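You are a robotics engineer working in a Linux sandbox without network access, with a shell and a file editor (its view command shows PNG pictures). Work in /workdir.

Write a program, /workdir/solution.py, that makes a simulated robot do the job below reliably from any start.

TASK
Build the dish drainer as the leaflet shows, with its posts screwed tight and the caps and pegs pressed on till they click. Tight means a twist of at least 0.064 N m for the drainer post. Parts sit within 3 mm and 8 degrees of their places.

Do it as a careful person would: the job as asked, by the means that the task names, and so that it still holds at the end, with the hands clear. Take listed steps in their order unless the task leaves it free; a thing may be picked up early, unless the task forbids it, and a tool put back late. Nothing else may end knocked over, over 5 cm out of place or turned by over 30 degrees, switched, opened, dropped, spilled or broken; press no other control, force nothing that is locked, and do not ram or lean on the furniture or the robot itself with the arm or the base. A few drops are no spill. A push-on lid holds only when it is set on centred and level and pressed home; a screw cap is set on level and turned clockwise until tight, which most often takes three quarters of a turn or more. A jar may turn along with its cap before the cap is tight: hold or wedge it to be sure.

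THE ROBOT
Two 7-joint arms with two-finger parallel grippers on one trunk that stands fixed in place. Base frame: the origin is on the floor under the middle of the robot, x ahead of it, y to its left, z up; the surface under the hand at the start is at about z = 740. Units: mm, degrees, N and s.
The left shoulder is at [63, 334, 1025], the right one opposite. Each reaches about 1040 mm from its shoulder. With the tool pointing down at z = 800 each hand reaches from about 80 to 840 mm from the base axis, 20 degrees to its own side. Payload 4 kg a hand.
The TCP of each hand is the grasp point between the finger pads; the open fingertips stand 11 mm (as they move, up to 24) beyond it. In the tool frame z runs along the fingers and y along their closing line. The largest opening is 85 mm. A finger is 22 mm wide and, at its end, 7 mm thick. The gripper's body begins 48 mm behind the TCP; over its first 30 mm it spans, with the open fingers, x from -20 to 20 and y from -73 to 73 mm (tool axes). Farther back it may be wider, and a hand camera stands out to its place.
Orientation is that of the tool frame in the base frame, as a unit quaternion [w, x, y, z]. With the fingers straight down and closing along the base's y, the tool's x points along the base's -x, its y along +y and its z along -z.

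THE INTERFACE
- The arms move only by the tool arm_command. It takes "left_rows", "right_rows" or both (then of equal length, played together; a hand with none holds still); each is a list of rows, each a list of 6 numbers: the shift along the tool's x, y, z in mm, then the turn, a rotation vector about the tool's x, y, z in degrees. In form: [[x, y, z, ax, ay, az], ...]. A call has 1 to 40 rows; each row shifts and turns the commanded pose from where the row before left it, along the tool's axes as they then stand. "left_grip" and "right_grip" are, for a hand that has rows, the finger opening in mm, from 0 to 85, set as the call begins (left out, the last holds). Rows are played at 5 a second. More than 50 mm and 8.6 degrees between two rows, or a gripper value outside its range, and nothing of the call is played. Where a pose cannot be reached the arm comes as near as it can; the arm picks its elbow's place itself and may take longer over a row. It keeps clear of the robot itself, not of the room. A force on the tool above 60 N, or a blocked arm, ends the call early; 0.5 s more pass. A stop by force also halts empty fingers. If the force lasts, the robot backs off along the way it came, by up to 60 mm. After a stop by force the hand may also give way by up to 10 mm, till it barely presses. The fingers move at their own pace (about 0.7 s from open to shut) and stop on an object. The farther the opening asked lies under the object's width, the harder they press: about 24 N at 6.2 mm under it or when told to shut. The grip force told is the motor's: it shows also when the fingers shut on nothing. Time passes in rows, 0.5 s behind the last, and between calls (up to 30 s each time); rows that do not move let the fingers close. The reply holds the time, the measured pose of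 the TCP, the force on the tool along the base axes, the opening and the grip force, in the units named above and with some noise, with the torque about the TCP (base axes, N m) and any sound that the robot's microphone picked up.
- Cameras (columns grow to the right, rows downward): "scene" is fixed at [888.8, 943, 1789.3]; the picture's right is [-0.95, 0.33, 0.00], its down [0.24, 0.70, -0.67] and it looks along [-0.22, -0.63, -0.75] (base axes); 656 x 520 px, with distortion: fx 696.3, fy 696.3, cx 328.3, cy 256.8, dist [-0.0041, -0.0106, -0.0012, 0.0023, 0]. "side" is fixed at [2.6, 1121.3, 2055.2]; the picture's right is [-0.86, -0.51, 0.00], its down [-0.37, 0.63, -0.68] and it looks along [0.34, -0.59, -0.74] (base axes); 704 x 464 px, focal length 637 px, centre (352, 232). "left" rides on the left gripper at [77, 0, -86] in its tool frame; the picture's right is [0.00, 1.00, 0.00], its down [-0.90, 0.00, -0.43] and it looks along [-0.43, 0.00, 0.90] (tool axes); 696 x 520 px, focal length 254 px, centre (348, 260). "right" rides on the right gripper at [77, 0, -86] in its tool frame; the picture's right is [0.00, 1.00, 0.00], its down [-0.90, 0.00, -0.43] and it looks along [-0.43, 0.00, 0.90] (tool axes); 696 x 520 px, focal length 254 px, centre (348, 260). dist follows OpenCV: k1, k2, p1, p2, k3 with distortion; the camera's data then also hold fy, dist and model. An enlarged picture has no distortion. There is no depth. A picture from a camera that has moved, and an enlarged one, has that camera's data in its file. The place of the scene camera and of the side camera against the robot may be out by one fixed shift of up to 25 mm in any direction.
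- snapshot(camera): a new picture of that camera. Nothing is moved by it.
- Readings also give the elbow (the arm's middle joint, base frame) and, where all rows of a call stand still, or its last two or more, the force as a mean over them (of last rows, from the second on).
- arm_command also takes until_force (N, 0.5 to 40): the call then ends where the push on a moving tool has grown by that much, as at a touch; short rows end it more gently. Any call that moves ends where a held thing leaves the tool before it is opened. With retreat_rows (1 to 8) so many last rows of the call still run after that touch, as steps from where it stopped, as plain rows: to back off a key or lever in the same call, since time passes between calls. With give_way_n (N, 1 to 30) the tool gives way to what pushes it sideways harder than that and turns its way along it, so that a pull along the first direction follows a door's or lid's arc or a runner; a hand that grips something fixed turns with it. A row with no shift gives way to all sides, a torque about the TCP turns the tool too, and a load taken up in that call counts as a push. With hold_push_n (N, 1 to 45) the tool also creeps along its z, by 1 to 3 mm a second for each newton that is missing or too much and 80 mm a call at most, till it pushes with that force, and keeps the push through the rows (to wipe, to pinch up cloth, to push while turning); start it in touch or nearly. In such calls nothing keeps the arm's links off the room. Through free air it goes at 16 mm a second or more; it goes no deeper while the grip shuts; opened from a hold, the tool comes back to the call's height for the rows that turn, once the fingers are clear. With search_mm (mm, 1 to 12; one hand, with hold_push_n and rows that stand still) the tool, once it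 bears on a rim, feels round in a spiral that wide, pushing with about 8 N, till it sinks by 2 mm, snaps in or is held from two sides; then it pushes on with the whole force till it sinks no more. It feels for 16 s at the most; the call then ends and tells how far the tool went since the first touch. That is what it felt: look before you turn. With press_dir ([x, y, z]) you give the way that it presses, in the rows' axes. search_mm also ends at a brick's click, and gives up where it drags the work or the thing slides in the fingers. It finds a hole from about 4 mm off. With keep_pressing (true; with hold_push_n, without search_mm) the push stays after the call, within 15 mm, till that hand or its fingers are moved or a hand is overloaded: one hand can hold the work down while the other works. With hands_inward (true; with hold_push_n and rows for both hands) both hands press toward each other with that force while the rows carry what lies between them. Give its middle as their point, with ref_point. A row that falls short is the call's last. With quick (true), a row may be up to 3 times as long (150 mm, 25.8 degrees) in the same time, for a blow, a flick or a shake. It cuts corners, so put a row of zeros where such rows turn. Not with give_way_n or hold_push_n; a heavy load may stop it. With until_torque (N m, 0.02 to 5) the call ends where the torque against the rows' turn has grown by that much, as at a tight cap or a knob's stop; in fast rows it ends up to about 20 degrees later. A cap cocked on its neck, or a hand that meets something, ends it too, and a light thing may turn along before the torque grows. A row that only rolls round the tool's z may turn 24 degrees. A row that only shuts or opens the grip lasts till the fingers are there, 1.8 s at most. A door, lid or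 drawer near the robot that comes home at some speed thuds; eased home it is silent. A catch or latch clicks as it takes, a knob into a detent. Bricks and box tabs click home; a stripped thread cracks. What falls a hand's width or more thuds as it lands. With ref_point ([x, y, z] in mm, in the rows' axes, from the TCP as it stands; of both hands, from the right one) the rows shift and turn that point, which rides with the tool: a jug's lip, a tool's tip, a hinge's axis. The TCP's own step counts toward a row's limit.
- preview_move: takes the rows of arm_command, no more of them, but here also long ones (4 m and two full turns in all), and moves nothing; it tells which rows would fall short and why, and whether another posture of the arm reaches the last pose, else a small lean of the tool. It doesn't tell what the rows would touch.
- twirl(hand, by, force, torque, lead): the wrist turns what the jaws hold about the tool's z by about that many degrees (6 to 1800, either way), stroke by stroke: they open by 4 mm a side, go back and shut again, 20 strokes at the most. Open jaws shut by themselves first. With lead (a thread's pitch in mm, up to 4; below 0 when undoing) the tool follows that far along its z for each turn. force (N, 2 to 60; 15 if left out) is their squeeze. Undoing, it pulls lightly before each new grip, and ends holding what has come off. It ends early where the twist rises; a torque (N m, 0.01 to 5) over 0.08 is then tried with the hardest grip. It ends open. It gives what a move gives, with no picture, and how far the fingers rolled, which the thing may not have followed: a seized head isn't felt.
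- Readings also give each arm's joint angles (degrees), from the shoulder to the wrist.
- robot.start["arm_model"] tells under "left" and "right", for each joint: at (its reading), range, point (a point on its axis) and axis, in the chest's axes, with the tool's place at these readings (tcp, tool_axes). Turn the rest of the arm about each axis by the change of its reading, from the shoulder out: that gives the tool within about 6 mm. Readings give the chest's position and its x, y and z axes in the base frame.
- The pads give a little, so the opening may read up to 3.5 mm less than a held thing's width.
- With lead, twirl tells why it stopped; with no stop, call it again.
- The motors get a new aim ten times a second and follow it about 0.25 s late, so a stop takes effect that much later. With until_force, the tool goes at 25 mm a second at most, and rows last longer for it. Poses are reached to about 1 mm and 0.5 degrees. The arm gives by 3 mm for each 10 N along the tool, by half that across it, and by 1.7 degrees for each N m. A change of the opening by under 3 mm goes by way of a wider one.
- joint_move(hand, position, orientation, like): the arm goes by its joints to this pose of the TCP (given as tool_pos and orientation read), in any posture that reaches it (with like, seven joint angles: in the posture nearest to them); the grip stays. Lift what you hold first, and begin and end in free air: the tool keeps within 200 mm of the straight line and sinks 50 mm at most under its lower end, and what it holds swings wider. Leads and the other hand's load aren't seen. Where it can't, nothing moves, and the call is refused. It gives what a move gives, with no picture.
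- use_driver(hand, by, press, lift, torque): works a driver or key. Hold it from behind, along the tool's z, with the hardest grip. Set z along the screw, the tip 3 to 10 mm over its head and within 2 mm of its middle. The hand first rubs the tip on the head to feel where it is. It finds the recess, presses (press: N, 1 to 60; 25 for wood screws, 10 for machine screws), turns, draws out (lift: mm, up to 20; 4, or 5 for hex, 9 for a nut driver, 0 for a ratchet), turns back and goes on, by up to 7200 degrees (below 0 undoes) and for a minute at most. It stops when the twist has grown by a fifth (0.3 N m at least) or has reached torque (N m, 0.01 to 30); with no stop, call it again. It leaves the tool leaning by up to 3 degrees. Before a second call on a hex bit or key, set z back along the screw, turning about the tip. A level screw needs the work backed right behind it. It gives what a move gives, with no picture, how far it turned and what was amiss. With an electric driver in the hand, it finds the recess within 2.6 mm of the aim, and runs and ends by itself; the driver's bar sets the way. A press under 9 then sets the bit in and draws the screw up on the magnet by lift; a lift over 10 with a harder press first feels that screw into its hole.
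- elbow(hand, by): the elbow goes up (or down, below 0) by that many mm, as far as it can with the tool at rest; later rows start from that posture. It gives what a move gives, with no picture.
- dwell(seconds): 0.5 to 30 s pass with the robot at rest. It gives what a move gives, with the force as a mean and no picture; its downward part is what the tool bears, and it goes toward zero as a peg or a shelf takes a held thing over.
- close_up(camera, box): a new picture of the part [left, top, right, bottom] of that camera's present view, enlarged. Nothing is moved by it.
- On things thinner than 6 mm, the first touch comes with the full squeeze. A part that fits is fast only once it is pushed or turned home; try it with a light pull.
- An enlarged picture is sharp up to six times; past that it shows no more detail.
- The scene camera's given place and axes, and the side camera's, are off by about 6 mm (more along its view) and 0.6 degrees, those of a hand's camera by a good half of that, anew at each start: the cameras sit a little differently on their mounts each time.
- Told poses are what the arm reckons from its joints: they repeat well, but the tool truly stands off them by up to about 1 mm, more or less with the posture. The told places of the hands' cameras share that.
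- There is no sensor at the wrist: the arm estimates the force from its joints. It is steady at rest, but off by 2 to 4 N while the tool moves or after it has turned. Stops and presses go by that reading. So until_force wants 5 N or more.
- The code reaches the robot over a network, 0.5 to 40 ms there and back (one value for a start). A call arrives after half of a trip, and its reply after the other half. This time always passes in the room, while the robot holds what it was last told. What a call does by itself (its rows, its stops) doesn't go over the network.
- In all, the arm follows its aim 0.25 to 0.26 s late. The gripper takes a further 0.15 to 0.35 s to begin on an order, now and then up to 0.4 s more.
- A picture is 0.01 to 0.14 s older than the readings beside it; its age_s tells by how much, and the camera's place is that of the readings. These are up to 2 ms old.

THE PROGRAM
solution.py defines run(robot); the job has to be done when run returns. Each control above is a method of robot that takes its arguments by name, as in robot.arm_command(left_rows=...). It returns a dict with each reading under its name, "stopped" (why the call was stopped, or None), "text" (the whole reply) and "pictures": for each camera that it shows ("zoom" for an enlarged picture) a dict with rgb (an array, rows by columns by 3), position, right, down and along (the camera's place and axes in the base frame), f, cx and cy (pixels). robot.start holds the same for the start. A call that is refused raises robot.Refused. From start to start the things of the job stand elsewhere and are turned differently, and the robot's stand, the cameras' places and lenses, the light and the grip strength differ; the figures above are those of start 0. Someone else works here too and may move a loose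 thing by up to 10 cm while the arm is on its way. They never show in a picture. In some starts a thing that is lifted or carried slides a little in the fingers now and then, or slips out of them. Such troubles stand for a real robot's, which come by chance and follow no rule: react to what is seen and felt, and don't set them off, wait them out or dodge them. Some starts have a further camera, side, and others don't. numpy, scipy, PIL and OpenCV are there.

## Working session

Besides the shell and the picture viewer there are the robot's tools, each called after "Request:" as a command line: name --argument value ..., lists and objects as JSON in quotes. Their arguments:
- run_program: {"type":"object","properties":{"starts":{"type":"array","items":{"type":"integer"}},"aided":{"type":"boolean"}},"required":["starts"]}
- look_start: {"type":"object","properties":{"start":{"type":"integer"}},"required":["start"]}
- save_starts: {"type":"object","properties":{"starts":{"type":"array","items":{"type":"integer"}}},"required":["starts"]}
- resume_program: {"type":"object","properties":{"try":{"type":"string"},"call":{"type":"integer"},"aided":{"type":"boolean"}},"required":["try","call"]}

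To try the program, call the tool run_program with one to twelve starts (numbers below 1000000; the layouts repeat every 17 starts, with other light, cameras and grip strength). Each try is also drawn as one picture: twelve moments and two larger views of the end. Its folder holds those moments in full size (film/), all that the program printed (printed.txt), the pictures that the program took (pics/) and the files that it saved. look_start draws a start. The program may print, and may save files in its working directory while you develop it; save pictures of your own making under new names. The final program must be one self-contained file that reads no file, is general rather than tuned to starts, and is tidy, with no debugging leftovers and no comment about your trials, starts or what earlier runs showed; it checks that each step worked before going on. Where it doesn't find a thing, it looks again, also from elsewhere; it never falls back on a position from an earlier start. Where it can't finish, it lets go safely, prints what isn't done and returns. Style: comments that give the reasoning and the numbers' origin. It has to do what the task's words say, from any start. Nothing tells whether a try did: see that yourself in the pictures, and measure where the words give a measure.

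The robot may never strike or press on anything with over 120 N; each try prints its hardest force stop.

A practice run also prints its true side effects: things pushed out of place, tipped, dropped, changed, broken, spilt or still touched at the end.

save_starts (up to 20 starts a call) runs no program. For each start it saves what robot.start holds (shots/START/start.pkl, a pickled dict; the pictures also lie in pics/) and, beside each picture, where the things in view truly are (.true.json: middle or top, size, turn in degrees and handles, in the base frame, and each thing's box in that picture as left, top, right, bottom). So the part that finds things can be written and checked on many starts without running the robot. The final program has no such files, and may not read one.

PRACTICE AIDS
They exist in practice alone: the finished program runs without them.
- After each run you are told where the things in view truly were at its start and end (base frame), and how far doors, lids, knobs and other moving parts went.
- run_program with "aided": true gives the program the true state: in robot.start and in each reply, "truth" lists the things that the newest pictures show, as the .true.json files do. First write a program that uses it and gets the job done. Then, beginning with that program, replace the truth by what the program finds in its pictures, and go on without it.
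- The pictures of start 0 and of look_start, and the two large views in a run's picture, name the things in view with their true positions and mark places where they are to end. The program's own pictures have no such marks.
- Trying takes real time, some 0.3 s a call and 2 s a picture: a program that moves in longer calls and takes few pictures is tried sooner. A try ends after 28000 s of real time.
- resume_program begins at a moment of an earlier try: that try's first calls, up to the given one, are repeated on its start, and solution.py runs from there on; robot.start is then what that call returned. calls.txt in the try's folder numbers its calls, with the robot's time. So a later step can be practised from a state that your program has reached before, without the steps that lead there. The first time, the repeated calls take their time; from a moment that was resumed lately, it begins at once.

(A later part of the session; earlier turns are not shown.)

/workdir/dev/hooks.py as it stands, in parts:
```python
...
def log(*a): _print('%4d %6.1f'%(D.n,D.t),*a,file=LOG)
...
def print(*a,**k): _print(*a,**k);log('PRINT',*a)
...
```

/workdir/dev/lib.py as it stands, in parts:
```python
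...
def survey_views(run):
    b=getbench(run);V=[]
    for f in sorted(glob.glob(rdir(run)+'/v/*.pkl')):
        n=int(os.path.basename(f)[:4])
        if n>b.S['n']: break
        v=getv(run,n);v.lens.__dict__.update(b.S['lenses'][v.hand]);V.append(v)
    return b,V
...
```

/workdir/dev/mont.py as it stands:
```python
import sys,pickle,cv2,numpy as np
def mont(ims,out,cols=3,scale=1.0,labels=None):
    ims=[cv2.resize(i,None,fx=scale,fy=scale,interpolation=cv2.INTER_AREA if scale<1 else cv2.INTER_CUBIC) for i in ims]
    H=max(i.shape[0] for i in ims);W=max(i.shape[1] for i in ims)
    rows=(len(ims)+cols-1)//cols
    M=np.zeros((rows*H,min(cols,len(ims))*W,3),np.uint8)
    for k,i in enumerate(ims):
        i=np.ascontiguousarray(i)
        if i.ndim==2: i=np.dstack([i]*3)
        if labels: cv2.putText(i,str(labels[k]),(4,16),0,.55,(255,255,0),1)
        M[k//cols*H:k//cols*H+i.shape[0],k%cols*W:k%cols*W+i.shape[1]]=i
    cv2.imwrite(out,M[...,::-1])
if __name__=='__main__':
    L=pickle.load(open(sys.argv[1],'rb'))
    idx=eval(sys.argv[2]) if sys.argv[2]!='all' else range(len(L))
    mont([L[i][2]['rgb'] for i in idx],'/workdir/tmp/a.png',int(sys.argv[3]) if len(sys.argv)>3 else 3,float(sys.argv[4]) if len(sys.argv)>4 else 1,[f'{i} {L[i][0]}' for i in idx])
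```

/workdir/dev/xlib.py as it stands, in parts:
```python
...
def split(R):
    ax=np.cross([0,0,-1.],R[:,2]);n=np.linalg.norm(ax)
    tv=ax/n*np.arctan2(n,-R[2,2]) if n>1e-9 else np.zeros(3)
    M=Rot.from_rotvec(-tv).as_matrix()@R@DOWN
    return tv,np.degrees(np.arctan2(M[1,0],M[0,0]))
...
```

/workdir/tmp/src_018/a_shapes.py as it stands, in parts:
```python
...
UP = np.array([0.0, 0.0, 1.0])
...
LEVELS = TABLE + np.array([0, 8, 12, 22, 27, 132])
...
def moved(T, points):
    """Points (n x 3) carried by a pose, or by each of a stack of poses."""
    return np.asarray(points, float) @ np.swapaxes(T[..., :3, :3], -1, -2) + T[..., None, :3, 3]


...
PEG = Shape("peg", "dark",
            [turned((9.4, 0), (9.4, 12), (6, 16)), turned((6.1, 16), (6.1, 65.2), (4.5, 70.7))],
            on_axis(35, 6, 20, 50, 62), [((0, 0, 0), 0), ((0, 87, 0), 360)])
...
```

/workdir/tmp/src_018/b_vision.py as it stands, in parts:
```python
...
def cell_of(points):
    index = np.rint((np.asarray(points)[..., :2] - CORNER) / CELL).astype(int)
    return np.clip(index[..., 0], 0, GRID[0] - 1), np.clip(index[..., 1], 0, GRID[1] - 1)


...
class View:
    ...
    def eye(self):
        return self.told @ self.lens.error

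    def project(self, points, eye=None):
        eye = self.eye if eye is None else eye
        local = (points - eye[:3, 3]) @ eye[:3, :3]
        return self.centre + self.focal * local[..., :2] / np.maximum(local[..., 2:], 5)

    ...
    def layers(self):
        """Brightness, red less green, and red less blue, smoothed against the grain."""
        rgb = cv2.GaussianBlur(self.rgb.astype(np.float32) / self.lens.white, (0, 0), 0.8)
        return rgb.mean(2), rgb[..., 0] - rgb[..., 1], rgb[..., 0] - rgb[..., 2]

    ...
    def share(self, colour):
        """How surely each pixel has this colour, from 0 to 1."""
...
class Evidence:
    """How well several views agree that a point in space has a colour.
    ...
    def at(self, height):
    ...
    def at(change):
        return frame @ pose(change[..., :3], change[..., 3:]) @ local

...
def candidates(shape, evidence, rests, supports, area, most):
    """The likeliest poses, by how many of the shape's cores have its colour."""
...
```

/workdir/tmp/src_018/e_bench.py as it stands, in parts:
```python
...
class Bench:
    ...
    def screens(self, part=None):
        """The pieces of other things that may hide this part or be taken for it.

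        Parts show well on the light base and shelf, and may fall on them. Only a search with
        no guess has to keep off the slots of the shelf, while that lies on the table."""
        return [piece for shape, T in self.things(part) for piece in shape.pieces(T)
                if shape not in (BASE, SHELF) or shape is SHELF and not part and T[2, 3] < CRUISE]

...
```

View /workdir/tmp/a.png

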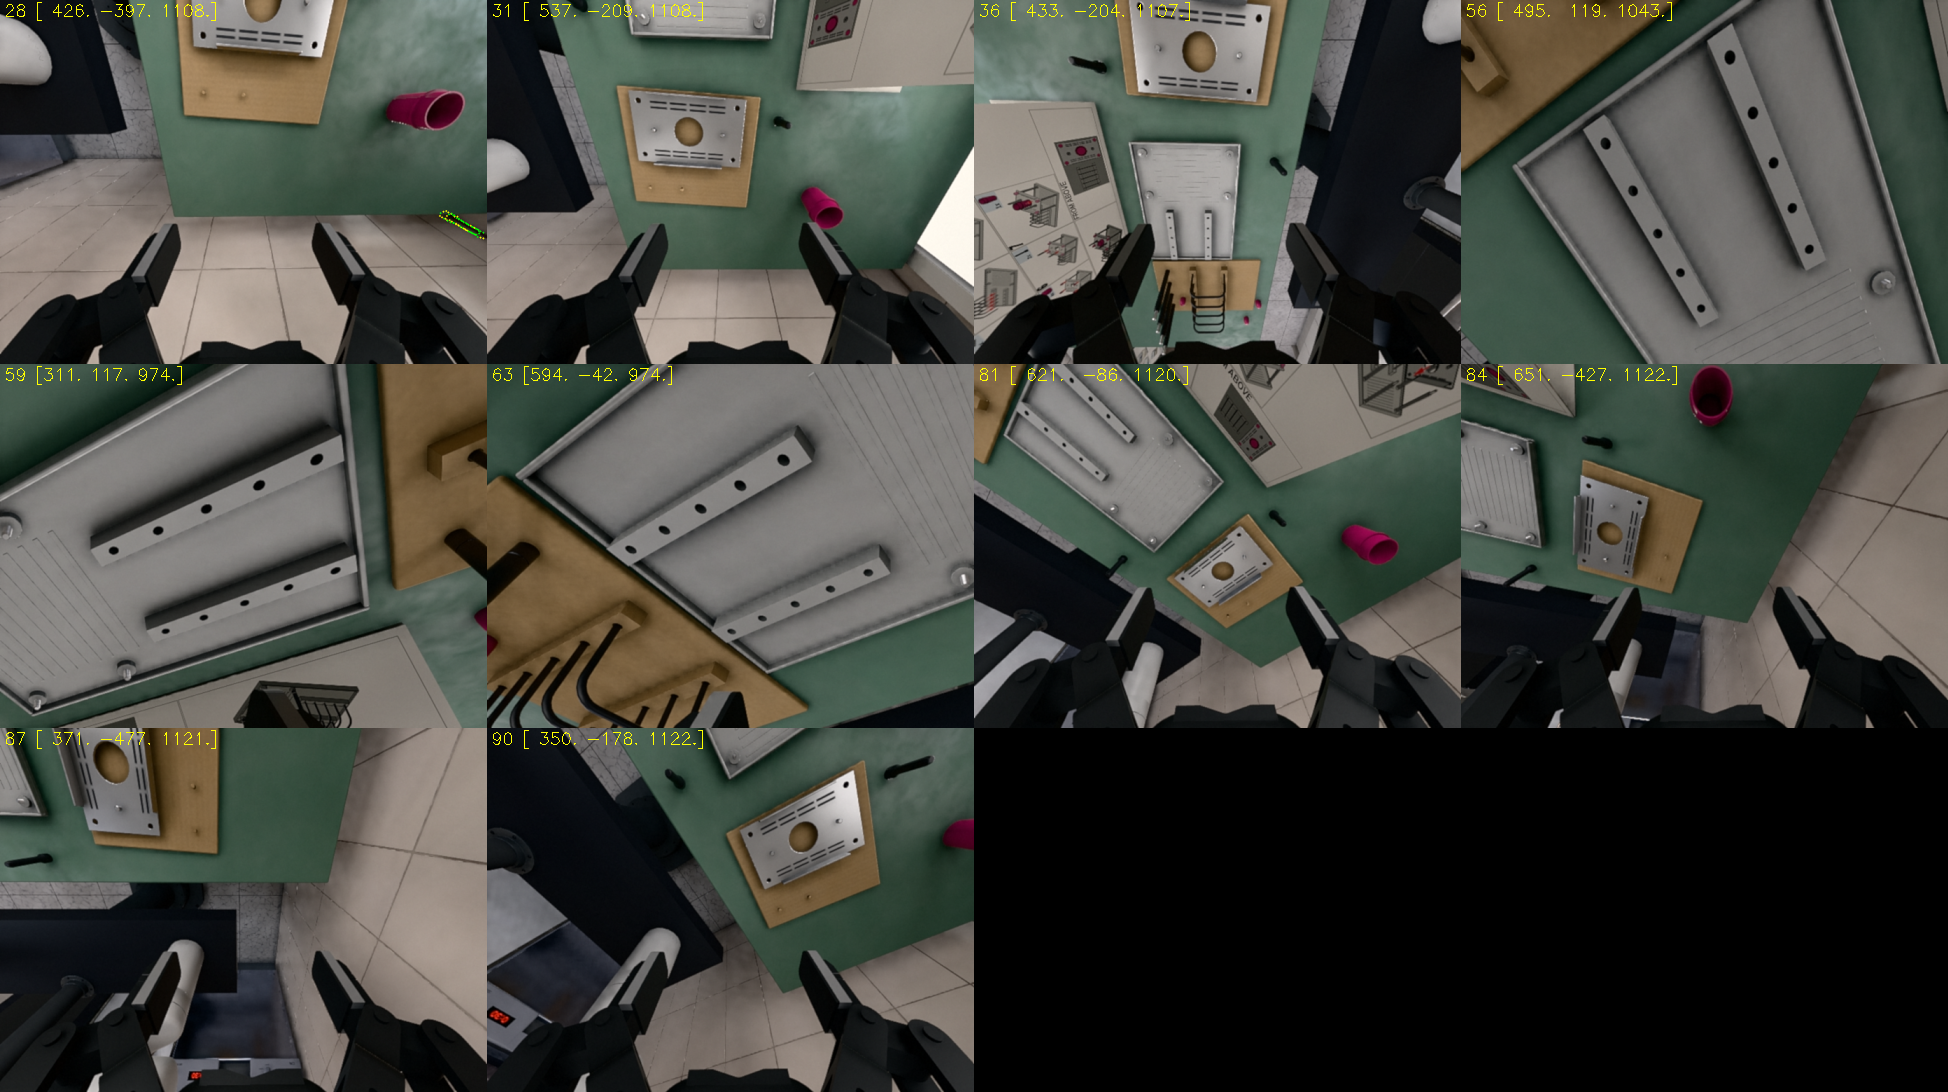

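```bash
cd /workdir && cat > dev/t54.py <<'EOF'
exec(open('/workdir/dev/lib.py').read())
run=sys.argv[1];b,V=survey_views(run)
V=[v for v in V if v.focal<260 and v.eye[2,3]>1090];print([v.n for v in V])
b.loose=[p for p in b.loose if p.shape is not PEG]
known=b.screens();ev=Evidence(V,'dark',known)
G=candidates(PEG,ev,PEG.rests[:1],LEVELS[:2],b.table,7)
for T in G: print(T[:3,3],[round(float(ev.at(c[2])[cell_of(c)]),2) for c in moved(T,PEG.cores)])
ims=[np.uint8(np.dstack([im,im,1-valid])*255) for v,im,valid in ev.images if v.hand=='right']
ims.append(np.uint8(np.dstack([ev.at(775)*255]*3)[::-1,::-1]))
mont(ims,'/workdir/tmp/a.png',4,.7)
EOF
python3 dev/t54.py 018_start12
```

```text
[12, 15, 23, 28, 31, 36, 69, 72, 75, 78, 81, 84, 87, 90]
[ 950. -670.  740.] [0.83, 0.83, 0.83, 0.83, 0.83]
[ 976. -680.  740.] [0.83, 0.83, 0.83, 0.83, 0.83]
[ 962. -674.  740.] [0.83, 0.83, 0.83, 0.83, 0.83]
[ 944. -664.  748.] [0.83, 0.83, 0.83, 0.83, 0.83]
[ 954. -672.  748.] [0.83, 0.83, 0.83, 0.83, 0.83]
[ 966. -676.  748.] [0.83, 0.83, 0.83, 0.83, 0.83]
[ 932. -662.  748.] [0.83, 0.83, 0.83, 0.83, 0.83]
[1064.  520.  748.] [0.83, 0.83, 0.8, 0.82, 0.83]
[ 938. -666.  740.] [0.83, 0.8, 0.83, 0.82, 0.8]
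[1064.  520.  740.] [0.81, 0.78, 0.83, 0.82, 0.83]
[1044.  508.  748.] [0.79, 0.71, 0.83, 0.83, 0.83]
[1050.  512.  740.] [0.81, 0.74, 0.76, 0.8, 0.81]
[ 920. -656.  740.] [0.83, 0.0, 0.83, 0.83, 0.83]
[ 908. -650.  748.] [0.83, 0.0, 0.83, 0.83, 0.83]
```

View /workdir/tmp/a.png

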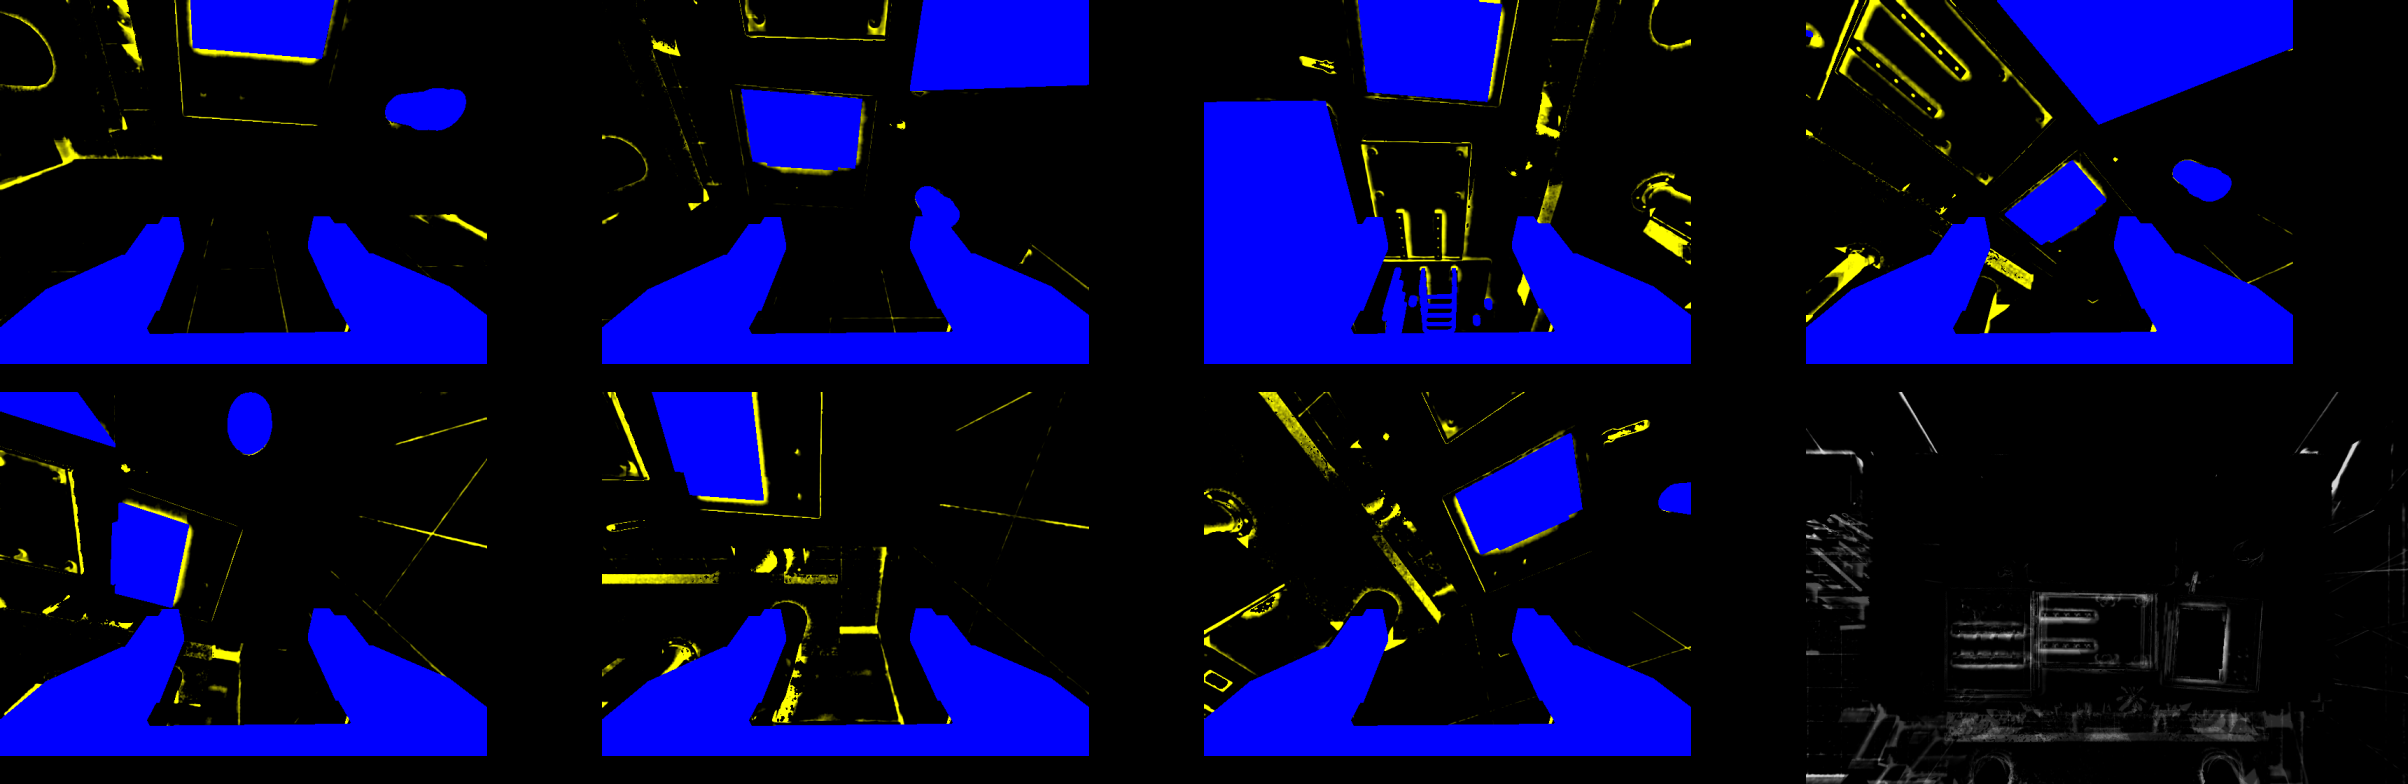

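```bash
cd /workdir && diff <(grep -A12 "def share" tmp/src_017/b_vision.py) <(grep -A12 "def share" src/b_vision.py) && echo same as 017; cat > dev/t55.py <<'EOF'
exec(open('/workdir/dev/lib.py').read());import re
for d in sorted(glob.glob('/workdir/runs/01[478]*')):
    run=os.path.basename(d)
    L=open(d+'/log.txt').read();P=[np.array(list(map(float,m.split()))) for m in re.findall(r'examine True peg c\[([^\]]*)\] lean 0',L)]
    if not P: continue
    b,V=survey_views(run);V=[v for v in V if v.focal<260 and v.eye[2,3]>1090]
    rows=[]
    for v in V:
        light,red,warm=v.layers();w=2*int(v.focal/25)+1;ar=cv2.morphologyEx(light,cv2.MORPH_CLOSE,np.ones((w,w)));sh=v.share('dark');fg=v.fingers
        for c in P[:2]:
            pts=c+np.outer([-25,-15,0,15,25],UP)
            if not 20<(c-v.eye[:3,3])@v.eye[:3,2]<600: continue
            uv=np.rint(v.project(pts)).astype(int)
            for x,y in uv:
                if 3<x<692 and 3<y<516 and not fg[y,x] and light[y,x]<45: rows.append((v.hand=='right',light[y,x],red[y,x],ar[y,x],red[y,x]/(light[y,x]+7),(light[y,x]+3)/(ar[y,x]+3),sh[y,x]))
    R=np.array(rows,float);v=[v for v in V if v.hand=='right'][0];light,red,warm=v.layers();t=v.share('table')>.9
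    print(run,len(R),'light/red/around/ratio/rel/share',np.median(R[:,1:],0),'ratio p10,90',np.percentile(R[:,4],[10,90]),'table light %.0f ratio %.2f'%(np.median(light[t]),np.median((red/(light+7))[t])),v.lens.white)
EOF
python3 dev/t55.py
```

```text
same as 017
017_start5 53 light/red/around/ratio/rel/share [29.08 -2.61 96.41 -0.07  0.3   1.  ] ratio p10,90 [-0.22  0.02] table light 116 ratio -0.18 [1.02 1.02 0.96]
017_start8 70 light/red/around/ratio/rel/share [ 8.29  2.56 71.57  0.16  0.16  1.  ] ratio p10,90 [-0.05  0.39] table light 76 ratio -0.23 [1.02 0.99 0.99]
018_start1 8 light/red/around/ratio/rel/share [ 39.   -18.69  40.75  -0.39   0.96   0.  ] ratio p10,90 [-0.41 -0.38] table light 86 ratio -0.22 [0.99 1.02 0.99]
018_start12 25 light/red/around/ratio/rel/share [ 5.07 -3.97 85.66 -0.33  0.09  0.  ] ratio p10,90 [-0.54 -0.12] table light 78 ratio -0.22 [1.02 1.   0.98]
018_start13 34 light/red/around/ratio/rel/share [13.63 -3.94 70.6  -0.18  0.26  1.  ] ratio p10,90 [-0.4  -0.06] table light 73 ratio -0.25 [0.98 1.02 1.  ]
018_start15 45 light/red/around/ratio/rel/share [10.43 -0.2  80.65 -0.01  0.14  1.  ] ratio p10,90 [-0.23  0.23] table light 86 ratio -0.22 [0.99 1.02 0.99]
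018_start34 49 light/red/around/ratio/rel/share [12.28 -2.14 64.97 -0.13  0.21  1.  ] ratio p10,90 [-0.37  0.03] table light 98 ratio -0.22 [1.01 1.01 0.98]
018_start37 49 light/red/around/ratio/rel/share [11.7  -2.86 53.38 -0.14  0.23  1.  ] ratio p10,90 [-0.33 -0.02] table light 83 ratio -0.25 [1.06 1.02 0.92]
018_start38 27 light/red/around/ratio/rel/share [17.67 -5.08 62.18 -0.22  0.28  0.59] ratio p10,90 [-0.47 -0.12] table light 91 ratio -0.20 [0.96 1.01 1.03]
018_start41 69 light/red/around/ratio/rel/share [14.02  5.11 76.89  0.21  0.22  1.  ] ratio p10,90 [-0.1   0.47] table light 73 ratio -0.26 [1.   1.   1.01]
018_start45 39 light/red/around/ratio/rel/share [ 3.93  2.17 55.51  0.16  0.15  1.  ] ratio p10,90 [-0.24  0.41] table light 62 ratio -0.28 [1.   0.99 1.  ]
018_start48 75 light/red/around/ratio/rel/share [12.57 -0.04 65.53 -0.    0.23  1.  ] ratio p10,90 [-0.14  0.13] table light 72 ratio -0.24 [0.99 1.01 1.  ]
018_start6 57 light/red/around/ratio/rel/share [20.07  0.42 67.14  0.01  0.28  1.  ] ratio p10,90 [-0.07  0.11] table light 83 ratio -0.22 [1.06 1.02 0.92]
```

```bash
cd /workdir && wc -l src/*.py && ls runs | tail -30 && cat build.sh
```

```text
   242 src/a_shapes.py
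   503 src/b_vision.py
   472 src/c_plan.py
   167 src/d_arms.py
   414 src/e_bench.py
   478 src/f_job.py
  2276 total
013_start11
013_start3
014_start17
014_start20
014_start24
014_start33
015_start21
015_start23
015_start31
015_start50
016_start18
016_start23
016_start31
016_start50
017_start2
017_start5
017_start8
017_start9
018_start1
018_start12
018_start13
018_start15
018_start34
018_start37
018_start38
018_start41
018_start44
018_start45
018_start48
018_start6
#!/bin/bash
# ./build.sh            final program
# ./build.sh '{"stop":3}'   dev build with that config (stop, resume, drop{name:[k]}, height, aside, goon, omit)
cd /workdir; cat src/[a-f]_*.py > solution.py
if [ -n "$1" ]; then printf '\n\nCFG = %s\n' "$1" >> solution.py; cat dev/hooks.py >> solution.py; fi
python3 -m py_compile solution.py && rm -rf __pycache__
```

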